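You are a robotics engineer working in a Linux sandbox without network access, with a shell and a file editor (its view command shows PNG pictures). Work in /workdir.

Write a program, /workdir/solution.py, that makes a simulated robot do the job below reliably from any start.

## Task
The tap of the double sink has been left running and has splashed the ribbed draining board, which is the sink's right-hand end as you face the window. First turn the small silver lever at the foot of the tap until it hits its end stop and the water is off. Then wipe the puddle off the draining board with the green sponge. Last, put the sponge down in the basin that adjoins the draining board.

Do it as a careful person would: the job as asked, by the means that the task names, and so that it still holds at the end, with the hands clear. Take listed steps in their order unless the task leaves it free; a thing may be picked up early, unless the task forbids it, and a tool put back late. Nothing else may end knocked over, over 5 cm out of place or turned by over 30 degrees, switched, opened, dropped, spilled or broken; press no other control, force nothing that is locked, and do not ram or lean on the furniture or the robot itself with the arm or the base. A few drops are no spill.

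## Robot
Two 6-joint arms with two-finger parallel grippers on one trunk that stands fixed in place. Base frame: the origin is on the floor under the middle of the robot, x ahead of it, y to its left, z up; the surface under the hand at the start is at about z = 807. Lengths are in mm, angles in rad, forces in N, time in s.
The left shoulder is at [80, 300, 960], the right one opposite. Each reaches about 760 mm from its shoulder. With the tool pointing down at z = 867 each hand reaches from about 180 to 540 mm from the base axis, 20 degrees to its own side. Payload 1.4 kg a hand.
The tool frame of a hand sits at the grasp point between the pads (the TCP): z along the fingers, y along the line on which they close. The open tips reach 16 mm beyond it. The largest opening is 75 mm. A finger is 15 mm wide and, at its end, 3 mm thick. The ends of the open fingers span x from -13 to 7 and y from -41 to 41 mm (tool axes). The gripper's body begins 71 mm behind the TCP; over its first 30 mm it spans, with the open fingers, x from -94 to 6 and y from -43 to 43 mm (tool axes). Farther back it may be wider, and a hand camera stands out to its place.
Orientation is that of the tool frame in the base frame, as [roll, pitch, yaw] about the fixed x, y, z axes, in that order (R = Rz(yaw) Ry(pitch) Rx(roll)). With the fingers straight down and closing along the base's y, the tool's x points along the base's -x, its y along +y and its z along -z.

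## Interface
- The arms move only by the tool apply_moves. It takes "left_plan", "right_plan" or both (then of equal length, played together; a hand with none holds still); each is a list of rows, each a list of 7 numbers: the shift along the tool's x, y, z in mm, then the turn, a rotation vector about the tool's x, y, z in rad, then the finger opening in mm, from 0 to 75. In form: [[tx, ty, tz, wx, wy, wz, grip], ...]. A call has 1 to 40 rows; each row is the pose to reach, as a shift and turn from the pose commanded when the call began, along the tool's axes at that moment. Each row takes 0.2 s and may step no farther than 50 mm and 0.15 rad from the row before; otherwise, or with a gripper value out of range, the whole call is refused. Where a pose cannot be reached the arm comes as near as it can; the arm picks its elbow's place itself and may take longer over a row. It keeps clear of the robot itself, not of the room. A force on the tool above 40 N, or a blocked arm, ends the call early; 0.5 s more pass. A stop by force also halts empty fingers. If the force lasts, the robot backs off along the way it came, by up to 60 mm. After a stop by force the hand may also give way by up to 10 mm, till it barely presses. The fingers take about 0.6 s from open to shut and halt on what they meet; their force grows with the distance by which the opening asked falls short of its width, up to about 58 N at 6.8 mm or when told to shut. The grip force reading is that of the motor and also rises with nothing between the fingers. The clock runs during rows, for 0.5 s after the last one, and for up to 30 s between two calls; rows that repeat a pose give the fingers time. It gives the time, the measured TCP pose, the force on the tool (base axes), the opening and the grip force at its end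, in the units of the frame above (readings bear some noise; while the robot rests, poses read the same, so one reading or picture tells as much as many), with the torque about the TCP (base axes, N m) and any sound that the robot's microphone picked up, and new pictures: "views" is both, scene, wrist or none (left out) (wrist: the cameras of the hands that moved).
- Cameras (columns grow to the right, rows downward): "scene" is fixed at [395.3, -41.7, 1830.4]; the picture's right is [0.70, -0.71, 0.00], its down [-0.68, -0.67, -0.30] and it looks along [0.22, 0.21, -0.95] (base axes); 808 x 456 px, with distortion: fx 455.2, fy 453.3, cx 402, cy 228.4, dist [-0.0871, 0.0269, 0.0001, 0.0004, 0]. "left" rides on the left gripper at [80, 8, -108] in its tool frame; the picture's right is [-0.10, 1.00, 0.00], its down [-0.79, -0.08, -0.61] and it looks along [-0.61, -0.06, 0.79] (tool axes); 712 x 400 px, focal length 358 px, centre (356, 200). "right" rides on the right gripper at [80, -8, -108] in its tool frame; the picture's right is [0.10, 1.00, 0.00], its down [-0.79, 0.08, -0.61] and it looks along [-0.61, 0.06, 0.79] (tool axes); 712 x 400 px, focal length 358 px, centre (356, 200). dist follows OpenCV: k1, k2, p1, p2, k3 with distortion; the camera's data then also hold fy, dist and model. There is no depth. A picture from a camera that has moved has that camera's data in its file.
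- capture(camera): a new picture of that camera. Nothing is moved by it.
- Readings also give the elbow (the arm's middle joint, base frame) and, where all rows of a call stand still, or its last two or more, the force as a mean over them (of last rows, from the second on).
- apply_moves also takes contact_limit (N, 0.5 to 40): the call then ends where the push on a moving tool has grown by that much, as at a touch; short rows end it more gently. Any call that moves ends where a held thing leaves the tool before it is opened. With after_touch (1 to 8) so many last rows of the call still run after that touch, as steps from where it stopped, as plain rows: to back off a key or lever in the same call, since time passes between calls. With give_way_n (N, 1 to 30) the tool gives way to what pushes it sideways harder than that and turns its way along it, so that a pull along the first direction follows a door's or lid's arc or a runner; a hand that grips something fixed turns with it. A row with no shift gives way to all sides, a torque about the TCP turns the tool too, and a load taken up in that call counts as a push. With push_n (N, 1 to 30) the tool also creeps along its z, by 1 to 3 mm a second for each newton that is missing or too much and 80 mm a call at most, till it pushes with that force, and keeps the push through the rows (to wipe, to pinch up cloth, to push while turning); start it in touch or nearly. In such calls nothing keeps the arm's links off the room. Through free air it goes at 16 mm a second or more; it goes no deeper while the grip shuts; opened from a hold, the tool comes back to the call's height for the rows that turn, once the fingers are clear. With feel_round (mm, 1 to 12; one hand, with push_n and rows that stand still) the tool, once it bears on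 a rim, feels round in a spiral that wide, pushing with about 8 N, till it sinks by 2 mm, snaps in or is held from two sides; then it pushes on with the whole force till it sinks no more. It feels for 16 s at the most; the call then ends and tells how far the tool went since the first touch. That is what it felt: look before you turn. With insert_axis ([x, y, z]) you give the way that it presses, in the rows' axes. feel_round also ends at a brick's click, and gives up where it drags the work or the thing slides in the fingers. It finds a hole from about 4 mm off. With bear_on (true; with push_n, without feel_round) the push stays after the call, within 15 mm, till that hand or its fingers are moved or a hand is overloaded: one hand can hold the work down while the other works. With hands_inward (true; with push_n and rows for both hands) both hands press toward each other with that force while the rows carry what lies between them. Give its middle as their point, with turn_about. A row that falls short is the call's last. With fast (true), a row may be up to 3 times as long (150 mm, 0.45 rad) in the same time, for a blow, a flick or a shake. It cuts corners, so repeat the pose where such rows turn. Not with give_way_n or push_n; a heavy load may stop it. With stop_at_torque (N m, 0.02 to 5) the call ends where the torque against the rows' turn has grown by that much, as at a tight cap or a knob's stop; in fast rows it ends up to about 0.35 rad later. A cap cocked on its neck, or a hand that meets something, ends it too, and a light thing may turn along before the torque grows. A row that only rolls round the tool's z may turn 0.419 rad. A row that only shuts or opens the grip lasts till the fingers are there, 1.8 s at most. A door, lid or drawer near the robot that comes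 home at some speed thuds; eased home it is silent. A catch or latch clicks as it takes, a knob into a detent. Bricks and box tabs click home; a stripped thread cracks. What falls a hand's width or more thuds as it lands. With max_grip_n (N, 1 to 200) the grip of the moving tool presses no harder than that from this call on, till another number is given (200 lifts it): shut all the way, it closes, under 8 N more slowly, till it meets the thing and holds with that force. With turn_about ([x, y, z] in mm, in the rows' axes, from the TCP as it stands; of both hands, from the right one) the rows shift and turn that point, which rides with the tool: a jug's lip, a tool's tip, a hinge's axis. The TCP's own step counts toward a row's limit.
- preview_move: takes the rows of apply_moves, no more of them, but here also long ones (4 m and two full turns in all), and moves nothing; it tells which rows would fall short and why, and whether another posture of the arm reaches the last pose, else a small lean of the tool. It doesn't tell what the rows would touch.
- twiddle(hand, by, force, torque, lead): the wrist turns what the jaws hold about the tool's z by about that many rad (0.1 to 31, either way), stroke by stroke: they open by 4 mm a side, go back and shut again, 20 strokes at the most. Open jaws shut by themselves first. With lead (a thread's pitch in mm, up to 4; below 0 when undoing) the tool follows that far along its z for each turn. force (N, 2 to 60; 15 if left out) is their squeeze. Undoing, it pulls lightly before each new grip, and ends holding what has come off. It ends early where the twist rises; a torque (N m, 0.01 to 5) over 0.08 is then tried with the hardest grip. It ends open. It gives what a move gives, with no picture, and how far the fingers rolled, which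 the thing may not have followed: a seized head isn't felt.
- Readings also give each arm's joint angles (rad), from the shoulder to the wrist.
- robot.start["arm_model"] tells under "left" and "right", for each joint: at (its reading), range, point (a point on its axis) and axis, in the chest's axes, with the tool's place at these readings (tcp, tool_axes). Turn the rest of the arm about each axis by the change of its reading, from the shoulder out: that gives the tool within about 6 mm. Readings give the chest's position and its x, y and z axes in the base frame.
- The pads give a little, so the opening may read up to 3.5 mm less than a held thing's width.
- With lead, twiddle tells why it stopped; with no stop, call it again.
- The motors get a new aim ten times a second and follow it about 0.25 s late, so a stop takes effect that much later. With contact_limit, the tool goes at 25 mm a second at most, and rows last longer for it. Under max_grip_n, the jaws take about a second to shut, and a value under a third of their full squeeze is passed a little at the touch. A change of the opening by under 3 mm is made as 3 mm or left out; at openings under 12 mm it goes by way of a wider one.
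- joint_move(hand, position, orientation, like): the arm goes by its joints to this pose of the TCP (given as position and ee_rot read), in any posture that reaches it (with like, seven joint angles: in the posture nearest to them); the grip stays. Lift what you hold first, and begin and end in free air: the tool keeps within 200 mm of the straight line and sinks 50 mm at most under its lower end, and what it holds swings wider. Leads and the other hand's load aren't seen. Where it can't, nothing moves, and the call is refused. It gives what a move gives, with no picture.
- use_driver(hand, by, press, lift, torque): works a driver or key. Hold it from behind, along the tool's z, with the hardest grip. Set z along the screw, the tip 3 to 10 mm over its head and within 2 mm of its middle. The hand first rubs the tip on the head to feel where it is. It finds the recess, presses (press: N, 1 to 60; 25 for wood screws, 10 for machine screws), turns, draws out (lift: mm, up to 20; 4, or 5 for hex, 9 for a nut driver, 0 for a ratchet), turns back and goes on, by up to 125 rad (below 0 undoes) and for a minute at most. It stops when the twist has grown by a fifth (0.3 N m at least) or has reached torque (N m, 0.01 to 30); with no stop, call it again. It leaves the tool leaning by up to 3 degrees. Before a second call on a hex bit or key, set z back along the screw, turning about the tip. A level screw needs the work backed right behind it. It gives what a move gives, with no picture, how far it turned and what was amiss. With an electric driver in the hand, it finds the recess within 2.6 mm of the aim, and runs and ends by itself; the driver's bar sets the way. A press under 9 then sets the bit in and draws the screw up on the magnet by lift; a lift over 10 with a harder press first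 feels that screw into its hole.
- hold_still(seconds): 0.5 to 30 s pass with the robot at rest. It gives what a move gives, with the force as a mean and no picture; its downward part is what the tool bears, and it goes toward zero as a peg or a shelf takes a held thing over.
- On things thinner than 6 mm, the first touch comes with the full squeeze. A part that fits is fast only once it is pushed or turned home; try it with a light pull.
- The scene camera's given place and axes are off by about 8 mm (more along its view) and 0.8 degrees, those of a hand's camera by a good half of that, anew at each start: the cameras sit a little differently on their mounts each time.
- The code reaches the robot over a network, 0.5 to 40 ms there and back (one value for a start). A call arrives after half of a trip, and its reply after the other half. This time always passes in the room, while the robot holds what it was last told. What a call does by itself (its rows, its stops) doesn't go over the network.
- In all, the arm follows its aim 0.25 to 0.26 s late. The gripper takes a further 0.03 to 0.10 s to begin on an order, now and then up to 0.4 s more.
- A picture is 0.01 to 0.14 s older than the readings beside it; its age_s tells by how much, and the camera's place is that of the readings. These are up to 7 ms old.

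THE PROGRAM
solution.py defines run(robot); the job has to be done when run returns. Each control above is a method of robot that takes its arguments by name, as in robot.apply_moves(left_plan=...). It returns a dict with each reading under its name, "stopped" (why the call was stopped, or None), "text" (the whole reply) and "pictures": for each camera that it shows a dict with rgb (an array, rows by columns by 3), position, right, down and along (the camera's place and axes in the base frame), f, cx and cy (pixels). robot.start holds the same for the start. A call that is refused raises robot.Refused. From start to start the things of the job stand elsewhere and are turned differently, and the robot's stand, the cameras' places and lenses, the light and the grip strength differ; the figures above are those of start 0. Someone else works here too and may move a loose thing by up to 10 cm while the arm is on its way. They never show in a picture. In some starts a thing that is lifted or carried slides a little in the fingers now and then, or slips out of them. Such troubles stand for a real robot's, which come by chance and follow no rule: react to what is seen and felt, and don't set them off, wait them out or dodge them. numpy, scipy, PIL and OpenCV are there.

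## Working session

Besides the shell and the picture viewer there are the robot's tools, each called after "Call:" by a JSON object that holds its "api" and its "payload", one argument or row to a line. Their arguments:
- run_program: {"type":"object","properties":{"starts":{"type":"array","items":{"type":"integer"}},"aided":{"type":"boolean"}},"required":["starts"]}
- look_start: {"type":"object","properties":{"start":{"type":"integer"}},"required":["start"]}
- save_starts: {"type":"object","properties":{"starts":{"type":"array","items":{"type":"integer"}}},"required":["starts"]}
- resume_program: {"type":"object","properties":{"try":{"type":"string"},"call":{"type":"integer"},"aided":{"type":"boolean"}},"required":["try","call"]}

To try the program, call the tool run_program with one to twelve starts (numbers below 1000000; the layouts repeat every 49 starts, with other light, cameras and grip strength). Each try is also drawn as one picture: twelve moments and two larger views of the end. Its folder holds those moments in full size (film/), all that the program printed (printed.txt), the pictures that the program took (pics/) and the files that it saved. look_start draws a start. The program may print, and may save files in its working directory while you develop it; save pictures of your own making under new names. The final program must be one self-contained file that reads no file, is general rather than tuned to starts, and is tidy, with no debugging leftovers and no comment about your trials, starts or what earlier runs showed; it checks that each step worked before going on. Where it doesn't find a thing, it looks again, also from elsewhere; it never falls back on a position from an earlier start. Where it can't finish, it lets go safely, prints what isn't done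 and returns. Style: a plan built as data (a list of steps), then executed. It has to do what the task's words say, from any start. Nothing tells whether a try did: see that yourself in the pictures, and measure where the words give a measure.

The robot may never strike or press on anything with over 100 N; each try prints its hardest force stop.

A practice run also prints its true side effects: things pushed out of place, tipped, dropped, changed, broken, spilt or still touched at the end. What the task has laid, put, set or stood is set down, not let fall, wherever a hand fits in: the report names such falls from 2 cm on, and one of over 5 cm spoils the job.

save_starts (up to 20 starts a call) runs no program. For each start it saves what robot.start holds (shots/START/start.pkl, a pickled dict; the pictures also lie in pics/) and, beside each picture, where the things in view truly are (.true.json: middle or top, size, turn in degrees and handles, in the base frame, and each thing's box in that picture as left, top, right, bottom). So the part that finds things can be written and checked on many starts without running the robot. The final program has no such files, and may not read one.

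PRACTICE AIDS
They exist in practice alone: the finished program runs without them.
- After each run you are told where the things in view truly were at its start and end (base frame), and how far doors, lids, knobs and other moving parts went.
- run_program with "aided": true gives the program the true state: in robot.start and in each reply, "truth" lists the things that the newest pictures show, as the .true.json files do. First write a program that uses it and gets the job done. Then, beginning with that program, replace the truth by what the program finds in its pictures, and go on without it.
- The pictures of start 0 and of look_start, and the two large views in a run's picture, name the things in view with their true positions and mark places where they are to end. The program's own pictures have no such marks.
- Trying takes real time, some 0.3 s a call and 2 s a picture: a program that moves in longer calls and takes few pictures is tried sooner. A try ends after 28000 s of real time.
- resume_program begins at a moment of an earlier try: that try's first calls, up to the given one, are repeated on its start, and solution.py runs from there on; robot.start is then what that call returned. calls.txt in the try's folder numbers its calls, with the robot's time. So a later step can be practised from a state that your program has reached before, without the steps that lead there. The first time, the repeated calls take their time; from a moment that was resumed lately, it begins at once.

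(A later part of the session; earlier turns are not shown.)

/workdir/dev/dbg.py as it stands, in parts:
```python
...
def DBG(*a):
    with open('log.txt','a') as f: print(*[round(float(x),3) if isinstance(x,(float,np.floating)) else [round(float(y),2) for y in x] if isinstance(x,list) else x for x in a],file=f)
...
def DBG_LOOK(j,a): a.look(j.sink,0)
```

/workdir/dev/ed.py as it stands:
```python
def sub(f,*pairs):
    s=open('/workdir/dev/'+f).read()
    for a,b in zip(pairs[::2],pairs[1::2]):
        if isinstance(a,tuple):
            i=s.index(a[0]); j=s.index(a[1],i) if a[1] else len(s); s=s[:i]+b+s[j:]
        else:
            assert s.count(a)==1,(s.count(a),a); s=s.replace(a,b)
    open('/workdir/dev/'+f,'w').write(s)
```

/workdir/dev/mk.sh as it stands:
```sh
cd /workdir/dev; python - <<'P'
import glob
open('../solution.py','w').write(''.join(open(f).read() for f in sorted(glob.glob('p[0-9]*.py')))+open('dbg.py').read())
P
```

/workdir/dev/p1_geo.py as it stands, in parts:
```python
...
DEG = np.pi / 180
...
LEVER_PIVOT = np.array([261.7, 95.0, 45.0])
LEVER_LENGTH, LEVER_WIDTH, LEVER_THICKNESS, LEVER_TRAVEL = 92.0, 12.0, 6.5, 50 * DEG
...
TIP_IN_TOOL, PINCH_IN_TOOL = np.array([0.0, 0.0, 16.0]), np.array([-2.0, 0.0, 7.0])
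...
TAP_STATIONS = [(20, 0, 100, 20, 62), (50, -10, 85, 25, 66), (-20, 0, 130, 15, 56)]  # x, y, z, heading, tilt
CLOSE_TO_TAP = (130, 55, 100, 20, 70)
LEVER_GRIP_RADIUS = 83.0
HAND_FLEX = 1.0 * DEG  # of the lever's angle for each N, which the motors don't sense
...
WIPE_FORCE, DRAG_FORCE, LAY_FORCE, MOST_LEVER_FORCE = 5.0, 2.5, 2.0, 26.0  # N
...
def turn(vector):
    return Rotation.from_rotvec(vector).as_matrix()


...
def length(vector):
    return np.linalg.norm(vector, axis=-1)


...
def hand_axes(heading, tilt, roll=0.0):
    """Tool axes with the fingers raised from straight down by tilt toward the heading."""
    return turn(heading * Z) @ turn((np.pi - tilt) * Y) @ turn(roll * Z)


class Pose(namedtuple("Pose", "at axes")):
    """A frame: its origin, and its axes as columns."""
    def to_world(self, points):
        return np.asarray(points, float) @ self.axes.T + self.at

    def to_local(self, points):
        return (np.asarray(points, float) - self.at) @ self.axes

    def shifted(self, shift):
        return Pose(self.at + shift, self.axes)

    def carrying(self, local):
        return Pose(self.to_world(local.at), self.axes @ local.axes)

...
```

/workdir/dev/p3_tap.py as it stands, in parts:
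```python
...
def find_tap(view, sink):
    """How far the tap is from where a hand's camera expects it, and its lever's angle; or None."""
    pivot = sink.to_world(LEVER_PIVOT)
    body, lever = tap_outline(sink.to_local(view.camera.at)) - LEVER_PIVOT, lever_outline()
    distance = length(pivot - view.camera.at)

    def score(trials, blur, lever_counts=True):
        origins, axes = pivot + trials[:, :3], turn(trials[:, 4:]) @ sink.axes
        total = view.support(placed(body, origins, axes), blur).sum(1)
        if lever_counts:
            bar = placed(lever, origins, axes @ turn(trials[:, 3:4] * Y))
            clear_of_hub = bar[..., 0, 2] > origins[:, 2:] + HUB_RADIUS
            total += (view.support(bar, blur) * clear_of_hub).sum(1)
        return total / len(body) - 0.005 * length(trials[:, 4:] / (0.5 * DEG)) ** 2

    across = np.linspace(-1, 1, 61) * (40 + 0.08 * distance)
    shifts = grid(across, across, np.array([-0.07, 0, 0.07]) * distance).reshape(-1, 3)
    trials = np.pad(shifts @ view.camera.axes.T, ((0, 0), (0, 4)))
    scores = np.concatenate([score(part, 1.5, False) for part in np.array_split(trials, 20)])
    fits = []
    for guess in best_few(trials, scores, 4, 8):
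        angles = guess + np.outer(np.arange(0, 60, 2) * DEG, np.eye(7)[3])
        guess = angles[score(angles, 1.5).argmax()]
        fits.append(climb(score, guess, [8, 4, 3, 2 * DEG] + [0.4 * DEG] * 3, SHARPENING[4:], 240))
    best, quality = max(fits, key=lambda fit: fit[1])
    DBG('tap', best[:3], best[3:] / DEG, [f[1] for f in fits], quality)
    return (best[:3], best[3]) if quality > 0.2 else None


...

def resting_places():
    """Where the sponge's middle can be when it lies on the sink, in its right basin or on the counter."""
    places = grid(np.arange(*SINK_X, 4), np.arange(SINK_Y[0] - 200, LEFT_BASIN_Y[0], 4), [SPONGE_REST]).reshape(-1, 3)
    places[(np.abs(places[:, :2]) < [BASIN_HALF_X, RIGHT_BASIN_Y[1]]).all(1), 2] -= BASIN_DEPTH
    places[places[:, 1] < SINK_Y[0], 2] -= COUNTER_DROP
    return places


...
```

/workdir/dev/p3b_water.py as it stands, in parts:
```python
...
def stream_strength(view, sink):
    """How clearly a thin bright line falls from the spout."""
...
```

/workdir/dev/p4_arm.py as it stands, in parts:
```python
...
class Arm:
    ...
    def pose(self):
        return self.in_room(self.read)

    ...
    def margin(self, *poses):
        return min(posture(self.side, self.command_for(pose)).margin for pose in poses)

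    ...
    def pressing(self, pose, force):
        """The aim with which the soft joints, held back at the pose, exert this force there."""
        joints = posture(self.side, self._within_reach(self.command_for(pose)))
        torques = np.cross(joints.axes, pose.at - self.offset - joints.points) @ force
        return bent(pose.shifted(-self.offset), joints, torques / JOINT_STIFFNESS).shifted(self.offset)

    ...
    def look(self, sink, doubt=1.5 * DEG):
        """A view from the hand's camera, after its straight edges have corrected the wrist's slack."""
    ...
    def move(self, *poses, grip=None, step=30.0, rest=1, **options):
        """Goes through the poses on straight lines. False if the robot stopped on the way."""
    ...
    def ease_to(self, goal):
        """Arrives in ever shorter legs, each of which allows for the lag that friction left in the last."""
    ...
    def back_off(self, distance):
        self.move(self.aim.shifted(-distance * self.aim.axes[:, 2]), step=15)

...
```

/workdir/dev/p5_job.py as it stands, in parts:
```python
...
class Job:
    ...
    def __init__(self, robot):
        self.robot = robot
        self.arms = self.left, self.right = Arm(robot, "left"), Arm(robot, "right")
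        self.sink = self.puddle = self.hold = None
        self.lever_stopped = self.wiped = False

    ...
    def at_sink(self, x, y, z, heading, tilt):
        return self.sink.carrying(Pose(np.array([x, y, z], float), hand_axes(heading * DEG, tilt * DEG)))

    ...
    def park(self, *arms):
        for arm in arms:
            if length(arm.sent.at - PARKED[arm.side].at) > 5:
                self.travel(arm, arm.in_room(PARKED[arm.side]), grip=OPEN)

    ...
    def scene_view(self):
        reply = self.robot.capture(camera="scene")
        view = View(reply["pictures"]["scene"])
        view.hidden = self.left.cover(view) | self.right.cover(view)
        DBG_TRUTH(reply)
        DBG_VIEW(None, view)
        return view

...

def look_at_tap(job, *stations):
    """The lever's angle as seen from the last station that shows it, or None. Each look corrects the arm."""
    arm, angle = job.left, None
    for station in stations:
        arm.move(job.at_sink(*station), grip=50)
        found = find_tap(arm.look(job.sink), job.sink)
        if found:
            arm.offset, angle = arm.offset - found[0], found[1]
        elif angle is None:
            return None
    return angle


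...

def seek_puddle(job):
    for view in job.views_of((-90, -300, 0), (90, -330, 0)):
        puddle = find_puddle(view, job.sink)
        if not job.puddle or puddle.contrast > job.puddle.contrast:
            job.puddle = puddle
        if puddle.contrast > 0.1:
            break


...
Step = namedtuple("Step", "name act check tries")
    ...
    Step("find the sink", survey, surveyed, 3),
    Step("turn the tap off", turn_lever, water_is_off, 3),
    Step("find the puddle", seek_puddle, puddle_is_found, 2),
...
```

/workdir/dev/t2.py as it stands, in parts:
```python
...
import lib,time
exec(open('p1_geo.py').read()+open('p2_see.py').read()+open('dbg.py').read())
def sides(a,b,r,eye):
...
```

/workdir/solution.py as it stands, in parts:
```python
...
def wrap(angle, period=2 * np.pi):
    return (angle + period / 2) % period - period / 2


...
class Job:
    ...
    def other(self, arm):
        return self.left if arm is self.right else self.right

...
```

View /workdir/v/a.png

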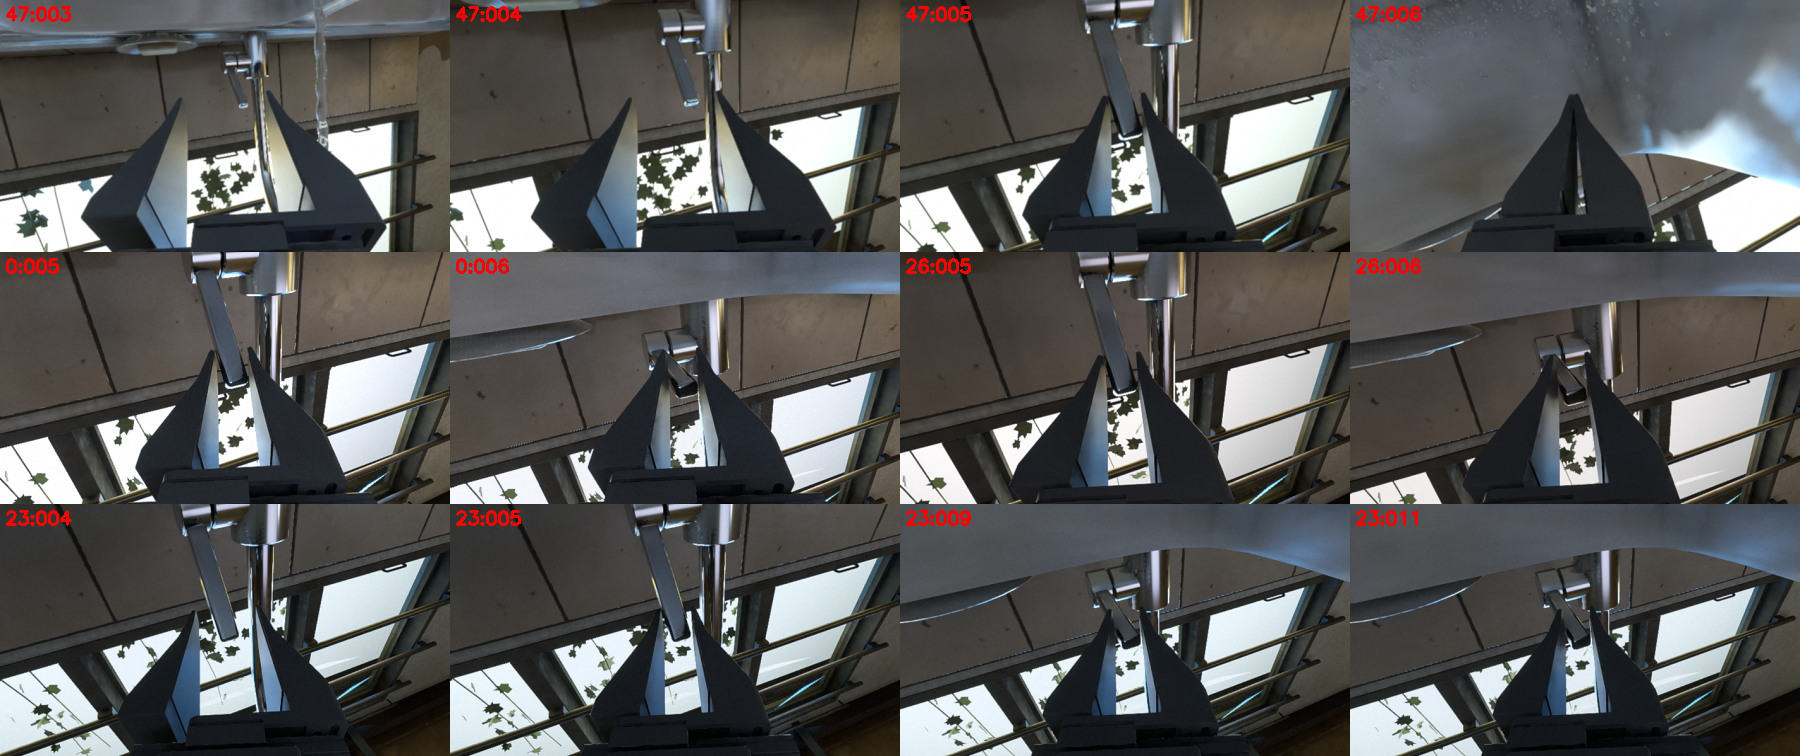

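```bash
cd /workdir && for s in 47 0 26 11; do grep ' g 0 ' runs/010_start$s/log.txt | head -15 | sed 's/.* g 0 //; s/ m.*//' | tr '\n' ';'; echo; done
```

```text
20.0 28.5;20.0 27.6;19.7 27.5;19.7 27.1;19.7 26.6;19.7 26.7;20.0 28.0;20.0 28.3;20.2 29.8;20.5 30.9;18.1 15.4;0.3 0.1;0.3 0.1;0.0 0.0;0.0 0.1;
20.1 28.6;20.1 27.4;19.8 27.0;19.8 26.9;19.8 26.5;20.1 27.7;20.1 28.0;20.1 28.3;20.1 29.8;20.5 31.0;20.5 30.6;20.5 31.5;18.2 28.4;18.2 27.8;18.2 28.2;
19.8 29.9;19.4 28.4;19.4 28.1;19.4 27.4;19.4 27.4;19.4 28.0;19.8 29.5;19.8 30.7;20.1 33.2;17.9 30.4;17.9 29.5;17.9 29.2;17.9 29.3;17.5 29.3;0.0 0.0;
19.4 28.6;19.2 27.8;19.2 26.8;19.2 26.6;19.2 26.7;19.4 27.6;19.4 28.0;19.7 29.0;19.7 29.1;19.9 30.3;17.3 28.0;17.3 27.9;17.3 27.3;17.3 27.6;17.3 26.9;
```

```bash
cd /workdir/dev && python - <<'E'
from ed import sub
sub('p1_geo.py',"LEVER_GRIP_RADIUS = 83.0","LEVER_GRIP_RADIUS = 84.0","CLOSE_TO_TAP = (130, 55, 100, 20, 70)","CLOSE_TO_TAP, BEFORE_TAP = (130, 55, 100, 20, 70), (-90, 0, 115, 10, 58)")
sub('p3_tap.py',"if quality > 0.2 else None","if quality > 0.2 and best[3] < LEVER_TRAVEL + 8 * DEG else None")
sub('p5_job.py',"self.sink = self.puddle = self.hold = None","self.sink = self.lever_angle = self.puddle = self.hold = None",
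("def look_at_tap","def seek_puddle"),'''def seek_lever(job):
    """Looks at the tap from afar and again from close by. Where both agree, they correct the arms."""
    arm = job.left

    def look_from(station):
        arm.move(job.at_sink(*station), grip=50)
        return find_tap(arm.look(job.sink), job.sink)

    arm.move(job.at_sink(*BEFORE_TAP))
    for station in TAP_STATIONS:
        arm.offset = np.zeros(3)
        far = look_from(station)
        if far:
            arm.offset = -far[0]
            near = look_from(CLOSE_TO_TAP)
            if near and length(near[0]) < 18:
                job.right.offset = arm.offset = arm.offset - near[0]
                job.lever_angle = np.clip(near[1], 0, LEVER_TRAVEL)
                return


def lever_is_found(job):
    return job.lever_angle is not None


def pinching(job, angle, axes):
    """The tool's pose with the end of the lever, at this angle, between the fingertips."""
    end = LEVER_PIVOT - LEVER_GRIP_RADIUS * turn(angle * Y) @ X
    return job.sink.carrying(Pose(end - axes @ PINCH_IN_TOOL, axes))


def lead_lever_down(job, axes):
    """Follows the pinched lever's arc with just the force that keeps it going, till it goes no farther."""
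    arm, sink = job.left, job.sink
    trim = arm.pose.at - pinching(job, job.lever_angle, axes).at
    force, stalls = 4.0, 0
    while force < MOST_LEVER_FORCE and not job.lever_stopped:
        ahead = max(job.lever_angle - HAND_FLEX * force - 6 * DEG, 0)
        push = -force * sink.axes @ turn(ahead * Y) @ Z
        if not arm.move(arm.pressing(pinching(job, ahead, axes).shifted(trim), push), step=12) or arm.opening < 6:
            return
        spoke = sink.to_local(arm.pose.to_world(PINCH_IN_TOOL) - trim) - LEVER_PIVOT
        angle = np.arctan2(spoke[2], -spoke[0]) + HAND_FLEX * force
        progress, job.lever_angle = job.lever_angle - angle, angle
        DBG('lever', force, angle / DEG)
        stalls = stalls + 1 if progress < 1.2 * DEG and angle < 7 * DEG else 0
        job.lever_stopped = stalls == 3
        force += 0.9 if progress < 1.2 * DEG else -0.9 if progress > 10 * DEG else 0


def turn_lever(job):
    """Comes in level, under the spout and to the right of the water, pinches the lever and turns it down."""
    arm, top = job.left, np.clip(job.lever_angle, 0, LEVER_TRAVEL)
    choices = [hand_axes(heading * DEG, tilt * DEG) for heading in (20, 15, 10, 5, 0) for tilt in (87, 95)]
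    axes = max(choices, key=lambda axes: min(arm.margin(pinching(job, top, axes)), 6))
    if job.sink.to_local(arm.pose.at)[0] < 0:
        arm.move(job.at_sink(*BEFORE_TAP), job.at_sink(*CLOSE_TO_TAP))
    job.lever_stopped = False
    for angle in np.linspace(top, 0, int(top / (9 * DEG)) + 1):
        grasp = pinching(job, angle, axes)
        if not (arm.move(grasp.shifted(-45 * grasp.axes[:, 2]), step=15, grip=42) and arm.ease_to(grasp)):
            break
        arm.move(grip=0, rest=5, max_grip_n=28)
        DBG_LOOK(job, arm)
        if arm.opening > 6:
            job.lever_angle = angle
            lead_lever_down(job, axes)
            DBG_LOOK(job, arm)
            break
        arm.move(grip=42)
    arm.move(arm.pose, step=20)
    arm.move(grip=42, rest=2)
    arm.back_off(45)
    arm.move(job.at_sink(*BEFORE_TAP))
    job.park(arm)


def water_is_off(job):
    return job.lever_stopped and stream_strength(job.scene_view(), job.sink) < 0.025


''','''    Step("turn the tap off", turn_lever, water_is_off, 3),''','''    Step("find the lever", seek_lever, lever_is_found, 2),
    Step("turn the tap off", turn_lever, water_is_off, 4),''')
E
bash mk.sh; cat > sm.sh <<'E'
# short summary of logs
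for d in /workdir/runs/$1; do echo "== $(basename $d): $(grep -v -e view -e '^lean' -e '^mount' -e slack -e '^sink' -e STEP -e 'TRUE tap' $d/log.txt | awk '/^lever/{n++; if($2>m)m=$2; a=$3; next} /^  \[/{ if($0~/stopped|leant|thud|heard/){ sub(/ at .* m-?[0-9]+ /," "); print substr($0,1,110)}; next} {if(n){printf "lever n%d f%.1f a%.0f\n",n,m,a; n=0;m=0} print}' | sed -E 's/^(tap [^]]*\]) \[ *([0-9.]+).* ([0-9.]+)$/\1 \2 q\3/; s/([0-9]\.[0-9][0-9])[0-9]/\1/g; s/([0-9][0-9])\.[0-9]*/\1/g; s/ +/ /g' | tr '\n' ';')"; done
E
```

```text
(no output)
```

Call:
{"api": "run_program", "payload": {
  "starts": [11,0,26,47],
  "aided": true
}}

```text
start 11: the program crashed; ended at 63 s after 49 calls; force stops 0; side effects: sponge was laid on the spill, not wiped over it; picture: runs/011_start11/film.png
truly, at the start (base frame, mm): tap lever middle [826.0, 407.0, 900.0], turned to 50.0 degrees (shut 0.0, open 50.0); sponge middle [747.0, 28.0, 857.0]; right sink top [578.0, 308.0, 676.0], turned -179.0 degrees; swivel spout middle [756.0, 441.0, 1091.0], turned to 0.0 degrees (shut -50.0, open 30.0); soap bar middle [840.0, 294.0, 853.0], turned -174.0 degrees; soap dish middle [840.0, 294.0, 849.0], turned -179.0 degrees
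truly, at the end (base frame, mm): tap lever middle [819.0, 407.0, 885.0], turned to -0.0 degrees (shut 0.0, open 50.0); sponge middle [747.0, 28.0, 857.0]; right sink top [578.0, 308.0, 676.0], turned -179.0 degrees; soap bar middle [840.0, 294.0, 853.0], turned -174.0 degrees; soap dish middle [840.0, 294.0, 849.0], turned -179.0 degrees; swivel spout middle [756.0, 441.0, 1091.0], turned to -0.0 degrees (shut -50.0, open 30.0)
truly, parts that move: tap lever turns from 0 (shut) to 50 (open) degrees: 50 at the start, -0 to 50 on the way, -0 at the end; swivel spout turns from -50 (shut) to 30 (open) degrees: 0 at the start, 0 to 0 on the way, -0 at the end
Traceback (most recent call last):
  File "solution.py", line 1176, in run
    step.act(job)
    ~~~~~~~~^^^^^
  File "solution.py", line 1092, in take_sponge
    job.fetch(job.lanes, prefers=job.basin_place)
    ~~~~~~~~~^^^^^^^^^^^^^^^^^^^^^^^^^^^^^^^^^^^^
  File "solution.py", line 956, in fetch
    self.drag(sponge)
    ~~~~~~~~~^^^^^^^^
  File "solution.py", line 929, in drag
    sponge = self.home_in(hold, sponge)
  File "solution.py", line 825, in home_in
    if match < 0.75 or not alike(seen, sponge, most):
                           ^^^^^
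NameError: name 'alike' is not defined. Did you mean: 'slice'?

start 0: the program crashed; ended at 62 s after 47 calls; force stops 0; side effects: sponge was laid on the spill, not wiped over it; picture: runs/011_start0/film.png
truly, at the start (base frame, mm): tap lever middle [792.0, 312.0, 897.0], turned to 50.0 degrees (shut 0.0, open 50.0); sponge middle [653.0, -34.0, 853.0]; right sink top [546.0, 208.0, 672.0], turned -178.0 degrees; swivel spout middle [721.0, 345.0, 1087.0], turned to 0.0 degrees (shut -50.0, open 30.0); soap bar middle [808.0, 200.0, 850.0], turned -173.0 degrees; soap dish middle [808.0, 200.0, 845.0], turned -178.0 degrees
truly, at the end (base frame, mm): tap lever middle [785.0, 312.0, 882.0], turned to 0.0 degrees (shut 0.0, open 50.0); sponge middle [653.0, -34.0, 853.0]; right sink top [546.0, 208.0, 672.0], turned -178.0 degrees; soap bar middle [808.0, 200.0, 850.0], turned -173.0 degrees; soap dish middle [808.0, 200.0, 845.0], turned -178.0 degrees; swivel spout middle [721.0, 345.0, 1087.0], turned to -0.0 degrees (shut -50.0, open 30.0)
truly, parts that move: tap lever turns from 0 (shut) to 50 (open) degrees: 50 at the start, -0 to 50 on the way, 0 at the end; swivel spout turns from -50 (shut) to 30 (open) degrees: 0 at the start, 0 to 0 on the way, -0 at the end
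Traceback (most recent call last):
  File "solution.py", line 1176, in run
    step.act(job)
    ~~~~~~~~^^^^^
  File "solution.py", line 1092, in take_sponge
    job.fetch(job.lanes, prefers=job.basin_place)
    ~~~~~~~~~^^^^^^^^^^^^^^^^^^^^^^^^^^^^^^^^^^^^
  File "solution.py", line 956, in fetch
    self.drag(sponge)
    ~~~~~~~~~^^^^^^^^
  File "solution.py", line 929, in drag
    sponge = self.home_in(hold, sponge)
  File "solution.py", line 825, in home_in
    if match < 0.75 or not alike(seen, sponge, most):
                           ^^^^^
NameError: name 'alike' is not defined. Did you mean: 'slice'?

start 26: the program crashed; ended at 68 s after 51 calls; force stops 0; side effects: sponge was laid on the spill, not wiped over it; picture: runs/011_start26/film.png
truly, at the start (base frame, mm): tap lever middle [819.0, 262.0, 895.0], turned to 50.0 degrees (shut 0.0, open 50.0); sponge middle [748.0, -67.0, 852.0]; right sink top [578.0, 148.0, 670.0], turned -176.0 degrees; swivel spout middle [747.0, 292.0, 1086.0], turned to 0.0 degrees (shut -50.0, open 30.0)
truly, at the end (base frame, mm): tap lever middle [812.0, 262.0, 880.0], turned to -0.0 degrees (shut 0.0, open 50.0); sponge middle [748.0, -67.0, 852.0]; right sink top [578.0, 148.0, 670.0], turned -176.0 degrees; soap bar middle [840.0, 151.0, 848.0], turned -171.0 degrees; soap dish middle [840.0, 151.0, 843.0], turned -176.0 degrees; swivel spout middle [747.0, 292.0, 1086.0], turned to -0.0 degrees (shut -50.0, open 30.0)
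truly, parts that move: tap lever turns from 0 (shut) to 50 (open) degrees: 50 at the start, -0 to 50 on the way, -0 at the end; swivel spout turns from -50 (shut) to 30 (open) degrees: 0 at the start, 0 to 0 on the way, -0 at the end
Traceback (most recent call last):
  File "solution.py", line 1176, in run
    step.act(job)
    ~~~~~~~~^^^^^
  File "solution.py", line 1092, in take_sponge
    job.fetch(job.lanes, prefers=job.basin_place)
    ~~~~~~~~~^^^^^^^^^^^^^^^^^^^^^^^^^^^^^^^^^^^^
  File "solution.py", line 956, in fetch
    self.drag(sponge)
    ~~~~~~~~~^^^^^^^^
  File "solution.py", line 929, in drag
    sponge = self.home_in(hold, sponge)
  File "solution.py", line 825, in home_in
    if match < 0.75 or not alike(seen, sponge, most):
                           ^^^^^
NameError: name 'alike' is not defined. Did you mean: 'slice'?

start 47: the program crashed; ended at 73 s after 49 calls; force stops 0; side effects: sponge was laid on the spill, not wiped over it; picture: runs/011_start47/film.png
truly, at the start (base frame, mm): tap lever middle [791.0, 161.0, 900.0], turned to 50.0 degrees (shut 0.0, open 50.0); sponge middle [556.0, -181.0, 856.0]; right sink top [544.0, 60.0, 675.0], turned -178.0 degrees; swivel spout middle [721.0, 195.0, 1090.0], turned to 0.0 degrees (shut -50.0, open 30.0)
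truly, at the end (base frame, mm): tap lever middle [784.0, 161.0, 885.0], turned to -0.0 degrees (shut 0.0, open 50.0); sponge middle [556.0, -181.0, 856.0]; right sink top [544.0, 60.0, 675.0], turned -178.0 degrees; soap bar middle [806.0, 49.0, 853.0], turned -173.0 degrees; soap dish middle [806.0, 49.0, 848.0], turned -178.0 degrees; swivel spout middle [721.0, 195.0, 1090.0], turned to -0.0 degrees (shut -50.0, open 30.0)
truly, parts that move: tap lever turns from 0 (shut) to 50 (open) degrees: 50 at the start, -0 to 50 on the way, -0 at the end; swivel spout turns from -50 (shut) to 30 (open) degrees: 0 at the start, 0 to 0 on the way, -0 at the end
Traceback (most recent call last):
  File "solution.py", line 1176, in run
    step.act(job)
    ~~~~~~~~^^^^^
  File "solution.py", line 1092, in take_sponge
    job.fetch(job.lanes, prefers=job.basin_place)
    ~~~~~~~~~^^^^^^^^^^^^^^^^^^^^^^^^^^^^^^^^^^^^
  File "solution.py", line 956, in fetch
    self.drag(sponge)
    ~~~~~~~~~^^^^^^^^
  File "solution.py", line 929, in drag
    sponge = self.home_in(hold, sponge)
  File "solution.py", line 825, in home_in
    if match < 0.75 or not alike(seen, sponge, most):
                           ^^^^^
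NameError: name 'alike' is not defined. Did you mean: 'slice'?
```

```bash
cd /workdir/dev && bash sm.sh '011*'
```

```text
== 011_start0:  TRUE sponge ([653, -34, 853], -14, 869, [60, 90]);tap [-23 23 -5.4] 49 q0.40;tap [-6.3 -2.2 -2.8] 50 q0.39;lever n19 f7.6 a-3;stream 90 -0.00 12;puddle [-108 -252 0.] 46 0.14 0.03;sponge [ 98 -241 18] -14 0.91;DRAG right [-45 -21 0. ] 48; hand sees [23 -5.1 2.6] 0.71 0.98;
== 011_start11:  TRUE sponge ([747, 28, 857], 65, 872, [60, 89]);tap [ 4.6 -19 -17] 48 q0.42;tap [-5.8 3.7 -0.5] 49 q0.43;lever n21 f8.5 a-1;stream 90 -0.02 -13;puddle [-104 -252 0.] 46 0.11 0.02;sponge [ 163 -276 18] 61 0.95;DRAG left [-142 -47 0. ] 66; hand sees [-1.3 -1.5 4.4] 2.29 0.97;
== 011_start26:  TRUE sponge ([748, -67, 852], -47, 867, [59, 89]);tap [ 13 -10 -9.6] 49 q0.42;tap [-5.4 -1.3 0.1] 49 q0.39;lever n23 f8.5 a-0;stream 90 -0.02 -12;puddle [-104 -258 0.] 46 0.13 0.02;sponge [ 151 -230 18] 133 0.90;DRAG right [-189 -64 0. ] 61; hand sees [-5.4 -4.1 4. ] 0.27 0.96;
== 011_start47:  TRUE sponge ([556, -181, 856], -76, 872, [60, 89]);tap [28 -0.6 0.4] 48 q0.36;tap [-10 -6. -1.5] 49 q0.39;lever n18 f7.6 a-0;stream 90 -0.00 -3.0;puddle [-106 -256 0.] 46 0.08 0.03;puddle [-106 -256 0.] 46 0.12 0.05;sponge [ 6.5 -241 18] 107 0.92;DRAG right [-121 -27 0. ] 48; hand sees [-15 4.4 4.8] -2.95 0.98;
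```

```bash
cd /workdir/dev && python - <<'E'
from ed import sub
sub('p3_tap.py',"def resting_places():",'''def alike(sponge, other, distance):
    return length(sponge.at - other.at) < distance and abs(wrap(sponge.heading - other.heading, np.pi)) < 10 * DEG


def resting_places():''')
E
cat > lint.py <<'E'
import ast,builtins,sys
t=ast.parse(open('/workdir/solution.py').read()); D=set(dir(builtins)); U=set(); own=set()
for n in ast.walk(t):
    if isinstance(n,ast.Name): (U if isinstance(n.ctx,ast.Load) else own).add(n.id)
    elif isinstance(n,(ast.FunctionDef,ast.ClassDef)): own.add(n.name)
    elif isinstance(n,ast.arg): own.add(n.arg)
    elif isinstance(n,ast.alias): own.add(n.asname or n.name)
    elif isinstance(n,ast.ExceptHandler) and n.name: own.add(n.name)
A={n.attr for n in ast.walk(t) if isinstance(n,ast.Attribute)}
print('undefined',U-D-own,'unused',own-U-A-{'_','run','__init__'})
E
echo "python lint.py" >> mk.sh; bash mk.sh
```

```text
undefined set() unused set()
```

Call:
{"api": "run_program", "payload": {
  "starts": [11,0,26],
  "aided": true
}}

```text
start 11: the program ran to its end; ended at 247 s after 177 calls; force stops 0; side effects: none; picture: runs/012_start11/film.png
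truly, at the start (base frame, mm): tap lever middle [826.0, 407.0, 900.0], turned to 50.0 degrees (shut 0.0, open 50.0); sponge middle [747.0, 28.0, 857.0]; right sink top [578.0, 308.0, 676.0], turned -179.0 degrees; swivel spout middle [756.0, 441.0, 1091.0], turned to 0.0 degrees (shut -50.0, open 30.0); soap bar middle [840.0, 294.0, 853.0], turned -174.0 degrees; soap dish middle [840.0, 294.0, 849.0], turned -179.0 degrees
truly, at the end (base frame, mm): tap lever middle [819.0, 407.0, 885.0], turned to -0.0 degrees (shut 0.0, open 50.0); sponge middle [643.0, 264.0, 692.0]; right sink top [578.0, 308.0, 676.0], turned -179.0 degrees; swivel spout middle [756.0, 441.0, 1091.0], turned to -0.0 degrees (shut -50.0, open 30.0)
truly, parts that move: tap lever turns from 0 (shut) to 50 (open) degrees: 50 at the start, -0 to 50 on the way, -0 at the end; swivel spout turns from -50 (shut) to 30 (open) degrees: 0 at the start, 0 to 0 on the way, -0 at the end
The tap is off, the board is wiped and the sponge lies in the basin.

start 0: the program ran to its end; ended at 181 s after 130 calls; force stops 0; side effects: none; picture: runs/012_start0/film.png
truly, at the start (base frame, mm): tap lever middle [792.0, 312.0, 897.0], turned to 50.0 degrees (shut 0.0, open 50.0); sponge middle [653.0, -34.0, 853.0]; right sink top [546.0, 208.0, 672.0], turned -178.0 degrees; swivel spout middle [721.0, 345.0, 1087.0], turned to 0.0 degrees (shut -50.0, open 30.0); soap bar middle [808.0, 200.0, 850.0], turned -173.0 degrees; soap dish middle [808.0, 200.0, 845.0], turned -178.0 degrees
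truly, at the end (base frame, mm): tap lever middle [785.0, 312.0, 882.0], turned to -0.0 degrees (shut 0.0, open 50.0); sponge middle [596.0, 170.0, 688.0]; right sink top [546.0, 208.0, 672.0], turned -178.0 degrees; swivel spout middle [721.0, 345.0, 1087.0], turned to -0.0 degrees (shut -50.0, open 30.0)
truly, parts that move: tap lever turns from 0 (shut) to 50 (open) degrees: 50 at the start, -0 to 50 on the way, -0 at the end; swivel spout turns from -50 (shut) to 30 (open) degrees: 0 at the start, 0 to 0 on the way, -0 at the end
The tap is off, the board is wiped and the sponge lies in the basin.

start 26: the program ran to its end; ended at 294 s after 203 calls; force stops 0; side effects: none; picture: runs/012_start26/film.png
truly, at the start (base frame, mm): tap lever middle [819.0, 262.0, 895.0], turned to 50.0 degrees (shut 0.0, open 50.0); sponge middle [748.0, -67.0, 852.0]; right sink top [578.0, 148.0, 670.0], turned -176.0 degrees; swivel spout middle [747.0, 292.0, 1086.0], turned to 0.0 degrees (shut -50.0, open 30.0)
truly, at the end (base frame, mm): tap lever middle [812.0, 262.0, 880.0], turned to -0.0 degrees (shut 0.0, open 50.0); sponge middle [636.0, 111.0, 687.0]; right sink top [578.0, 148.0, 670.0], turned -176.0 degrees; swivel spout middle [747.0, 292.0, 1086.0], turned to -0.0 degrees (shut -50.0, open 30.0)
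truly, parts that move: tap lever turns from 0 (shut) to 50 (open) degrees: 50 at the start, -0 to 50 on the way, -0 at the end; swivel spout turns from -50 (shut) to 30 (open) degrees: 0 at the start, 0 to 0 on the way, -0 at the end
The tap is off, the board is wiped and the sponge lies in the basin.
```

```bash
cd /workdir/dev && bash sm.sh '012*'
```

```text
== 012_start0:  TRUE sponge ([653, -34, 853], -14, 869, [60, 90]);tap [-25 23 -5.4] 49 q0.38;tap [-4.5 -2. -2. ] 50 q0.40;lever n22 f10 a-1;stream 90 -0.01 10;puddle [-108 -252 0.] 46 0.14 0.03;sponge [ 98 -241 18] 165 0.91;DRAG right [-45 -21 0. ] 48; hand sees [24 -5.1 2.1] 0.45 0.98; witness [3.6 1.5 0.1] 0.91; hand sees [ 3.3 -1.5 -0.8] 0.15 0.98; TRUE sponge ([653, -34, 853], -14, 869, [60, 91]); TRUE sponge ([614, -55, 853], -13, 869, [61, 91]); TRUE sponge ([603, -60, 853], -14, 869, [60, 90]);sponge [ 47 -266 18 ] -13 0.93;TAKE left [-4. 0. 5.5] 44 20; hand sees [-10 -0.6 7.8] 0.26 0.96; witness [ 1.8 -1.2 0.1] 0.92; hand sees [ 2. -0.6 -1.3] -0.81 0.95; TRUE sponge ([603, -62, 854], -14, 870, [61, 86]); TRUE sponge ([600, -59, 880], -14, 898, [62, 84]); holding? 8.3 1.0; holding? 8.3 1.0; holding? 8.3 1.0; TRUE sponge ([417, -120, 875], -44, 893, [61, 86]); holding? 7.8 1.0; TRUE sponge ([414, -121, 853], -44, 869, [62, 86]); TRUE sponge ([448, -123, 883], -44, 901, [62, 85]); holding? 8.2 1.0; TRUE sponge ([450, -119, 853], -44, 869, [62, 86]); TRUE sponge ([484, -123, 883], -45, 900, [62, 86]); holding? 7.3 1.0; TRUE sponge ([486, -119, 853], -44, 869, [62, 86]); TRUE sponge ([483, -117, 856], -45, 874, [61, 87]); holding? 7.8 1.0; TRUE sponge ([309, 274, 892], -7, 910, [62, 85]);wet 0 nan 0.0 glare 0.0; holding? 8.4 1.0;LAY left [ 50 -40 -150] -14; TRUE sponge ([601, 170, 729], -14, 747, [63, 85]);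 holding? 7.8 1.0; TRUE sponge ([596, 170, 690], -14, 707, [62, 85]); TRUE sponge ([596, 170, 688], -15, 704, [60, 90]);sponge [ 50 -36 -147] -14 0.95;
== 012_start11:  TRUE sponge ([747, 28, 857], 65, 872, [60, 89]);tap [ 4. -20 -19 ] 49 q0.43;tap [-6.4 3.5 0.4] 49 q0.40;lever n23 f7.6 a-2;stream 90 -0.02 -13;puddle [-106 -252 0.] 46 0.11 0.02;sponge [ 163 -276 18] 62 0.96;DRAG left [-142 -46 0. ] 66; hand sees [-0.1 -1.5 4.8] 2.41 0.98; hand sees [ 1.7 -0.7 0. ] -0.37 0.98; TRUE sponge ([746, 28, 857], 65, 873, [60, 89]); TRUE sponge ([717, 21, 856], 66, 873, [60, 90]); TRUE sponge ([681, 9.0, 856], 66, 873, [61, 91]); TRUE sponge ([645, -3.0, 856], 66, 873, [61, 90]); TRUE sponge ([610, -15, 856], 66, 873, [61, 90]); TRUE sponge ([601, -14, 857], 70, 872, [60, 89]);sponge [ 17 -317 17] -111 0.96;TAKE right [-4. 0. 5.5] 44 39; hand sees [-5.4 -6.7 6.7] 1.03 0.97; witness [0.1 0.6 0.4] 0.95; hand sees [-1. 0.2 -1.3] 0.37 0.96; TRUE sponge ([601, -12, 857], 71, 874, [62, 87]); TRUE sponge ([597, -9.0, 891], 71, 909, [64, 86]); holding? 7.2 0.73; holding? 7.2 0.76; holding? 7.2 0.76; TRUE sponge ([445, -18, 873], 43, 892, [61, 86]); holding? 6.8 0.65; TRUE sponge ([446, -13, 857], 40, 873, [62, 88]); TRUE sponge ([477, -16, 878], 42, 897, [62, 85]); holding? 6.5 0.63; TRUE sponge ([482, -13, 857], 40, 873, [62, 87]); TRUE sponge ([515, -15, 881], 42, 900, [63, 85]); holding? 7.0 0.62; TRUE sponge ([518, -13, 857], 41, 873, [62, 87]); TRUE sponge ([514, -18, 861], 44, 880, [60, 87]); holding? 6.6 0.64; TRUE sponge ([467, -167, 881], 21, 900, [61, 85]);wet 0 nan 0.0 glare 0.0; holding? 6.7 0.62;LAY right [-107 -440 17] -27; TRUE sponge ([479, -148, 883], -29, 902, [62, 87]); holding? 6.8 0.63; TRUE sponge ([482, -147, 857], -28, 873, [62, 86]); TRUE sponge ([481, -147, 857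], -27, 872, [60, 89]);sponge [-113 -490 -11] 148 0.96;TAKE right [0. 0. 7.9] 30 -47; hand sees [ 7.4 47 31] 2.75 0.96;sponge [-113 -490 -12 ] -31 0.96;TAKE right [0. 0. 7.9] 30 -47; hand sees [ 7.6 46 31] 2.91 0.95;sponge [-113 -490 -11] 148 0.97;TAKE right [0. 0. 7.9] 30 -47; hand sees [ 7.2 46 31] 2.64 0.96;sponge [-103 -450 17] -30 0.96;TAKE left [0. 0. 6.6] 38 16; hand sees [-2. 0.4 1.3] 1.57 0.98; hand sees [ 5.6 -2.2 -2.1] -0.37 0.94; TRUE sponge ([481, -151, 858], -28, 874, [63, 86]); TRUE sponge ([480, -149, 892], -28, 911, [64, 86]); holding? 5.8 0.64;LAY left [ 50 -40 -150] -3.74; TRUE sponge ([638, 264, 722], -2, 740, [64, 85]); holding? 5.9 1.0; TRUE sponge ([642, 263, 692], -2, 708, [62, 87]); TRUE sponge ([643, 264, 692], -2, 707, [60, 89]);sponge [ 63 -39 -146] -2.54 0.95;
== 012_start26:  TRUE sponge ([748, -67, 852], -47, 867, [59, 89]);tap [ 9.9 -10 -10] 48 q0.41;tap [ 0.9 2.5 -0.2] 50 q0.39;lever n22 f9.4 a0;stream 90 -0.03 -9.0;puddle [-106 -258 0.] 46 0.13 0.02;sponge [ 150 -229 18] 133 0.91;DRAG right [-155 -126 0. ] 61; hand sees [-8.7 -7.7 5.5] 0.27 0.97; witness [-0. 0.1 1. ] 0.91; hand sees [ 1.5 -1.7 -1.2] -0.59 0.96; TRUE sponge ([748, -67, 852], -46, 868, [60, 90]); TRUE sponge ([726, -83, 852], -47, 868, [60, 90]); TRUE sponge ([700, -104, 852], -46, 868, [61, 90]); TRUE sponge ([674, -126, 852], -47, 868, [60, 91]); TRUE sponge ([647, -148, 852], -47, 868, [61, 91]); TRUE sponge ([621, -168, 852], -47, 868, [60, 91]); TRUE sponge ([595, -189, 852], -47, 868, [61, 90]); TRUE sponge ([586, -193, 852], -47, 867, [60, 91]);sponge [ -18 -340 18] 132 0.94;TAKE right [-14 0. 5.5] 44 -58; hand sees [ 1.3 10 -1.4] 0.89 0.94; witness [ 1. -0.1 0.5] 0.96; hand sees [ 1.7 0.1 -1.8] 0.34 0.94; TRUE sponge ([586, -194, 852], -47, 868, [62, 86]); TRUE sponge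 ([581, -197, 869], -48, 889, [62, 86]); holding? 6.1 0.81; holding? 6.1 0.81; holding? 6.1 0.80; TRUE sponge ([461, -179, 873], 24, 893, [61, 85]); holding? 7.0 0.75; TRUE sponge ([463, -179, 852], 22, 868, [61, 88]); TRUE sponge ([496, -177, 875], 24, 894, [61, 85]); holding? 5.7 0.75; TRUE sponge ([500, -174, 851], 22, 868, [62, 87]); TRUE sponge ([530, -175, 874], 24, 894, [61, 85]); holding? 6.1 0.75; TRUE sponge ([536, -173, 851], 21, 868, [62, 88]); TRUE sponge ([533, -178, 861], 24, 881, [60, 88]); holding? 6.1 0.75; TRUE sponge ([494, -323, 875], -4, 895, [60, 86]);wet 0 nan 0.0 glare 0.06; holding? 5.8 0.75;LAY right [-153 -337 17] -34; TRUE sponge ([449, -199, 876], -35, 896, [62, 87]); holding? 5.8 0.75; TRUE sponge ([453, -198, 852], -35, 868, [61, 86]); TRUE sponge ([453, -198, 852], -35, 867, [60, 90]);sponge [-150 -334 18 ] -34 0.98;TAKE left [-4. 0. 5.5] 44 17; hand sees [-3.4 -2.1 1.7] -0.95 0.87; hand sees [ 31 -24 -34] -89 0.88;sponge [-150 -334 18 ] -34 0.98;TAKE left [-4. 0. 5.5] 44 17; hand sees [ 0.9 1.4 -0.5] 1.04 0.88; hand sees [ 31 -22 -34] 88 0.87;sponge [-150 -334 18 ] 145 0.98;TAKE left [-4. 0. 5.5] 44 17; hand sees [-0.2 -0. 0.3] 1.63 0.89; hand sees [ 32 -23 -34] 88 0.87;sponge [-150 -334 18 ] 145 0.97;TAKE left [-4. 0. 5.5] 44 17; hand sees [-1.4 -1.1 0.9] -1.55 0.84; hand sees [ 33 -24 -35] -89 0.88;sponge [-150 -334 18 ] 145 0.98;TAKE left [-4. 0. 5.5] 44 17; hand sees [-5.9 5.4 -0.7] -0.14 0.94; witness [0.6 0.1 0.4] 0.97; hand sees [ 42 -31 -35] 89 0.88;sponge [-150 -334 18 ] -34 0.97;TAKE left [0. 0. 6.6] 38 17; hand sees [ 6. -4.1 2. ] -0.87 0.93; hand sees [ 3. 1.8 -0.6] 1.57 0.91; TRUE sponge ([454, -197, 852], -35, 868, [61, 86]); TRUE sponge ([448, -189, 872], -34, 890, [63, 84]); holding? 8.0 0.84;LAY left [ 50 -40 -150] -17;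 TRUE sponge ([634, 110, 724], -18, 742, [63, 85]); holding? 8.5 0.92; TRUE sponge ([635, 111, 687], -18, 704, [62, 85]); TRUE sponge ([636, 111, 687], -18, 702, [60, 89]);sponge [ 54 -42 -147 ] 162 0.89;
```

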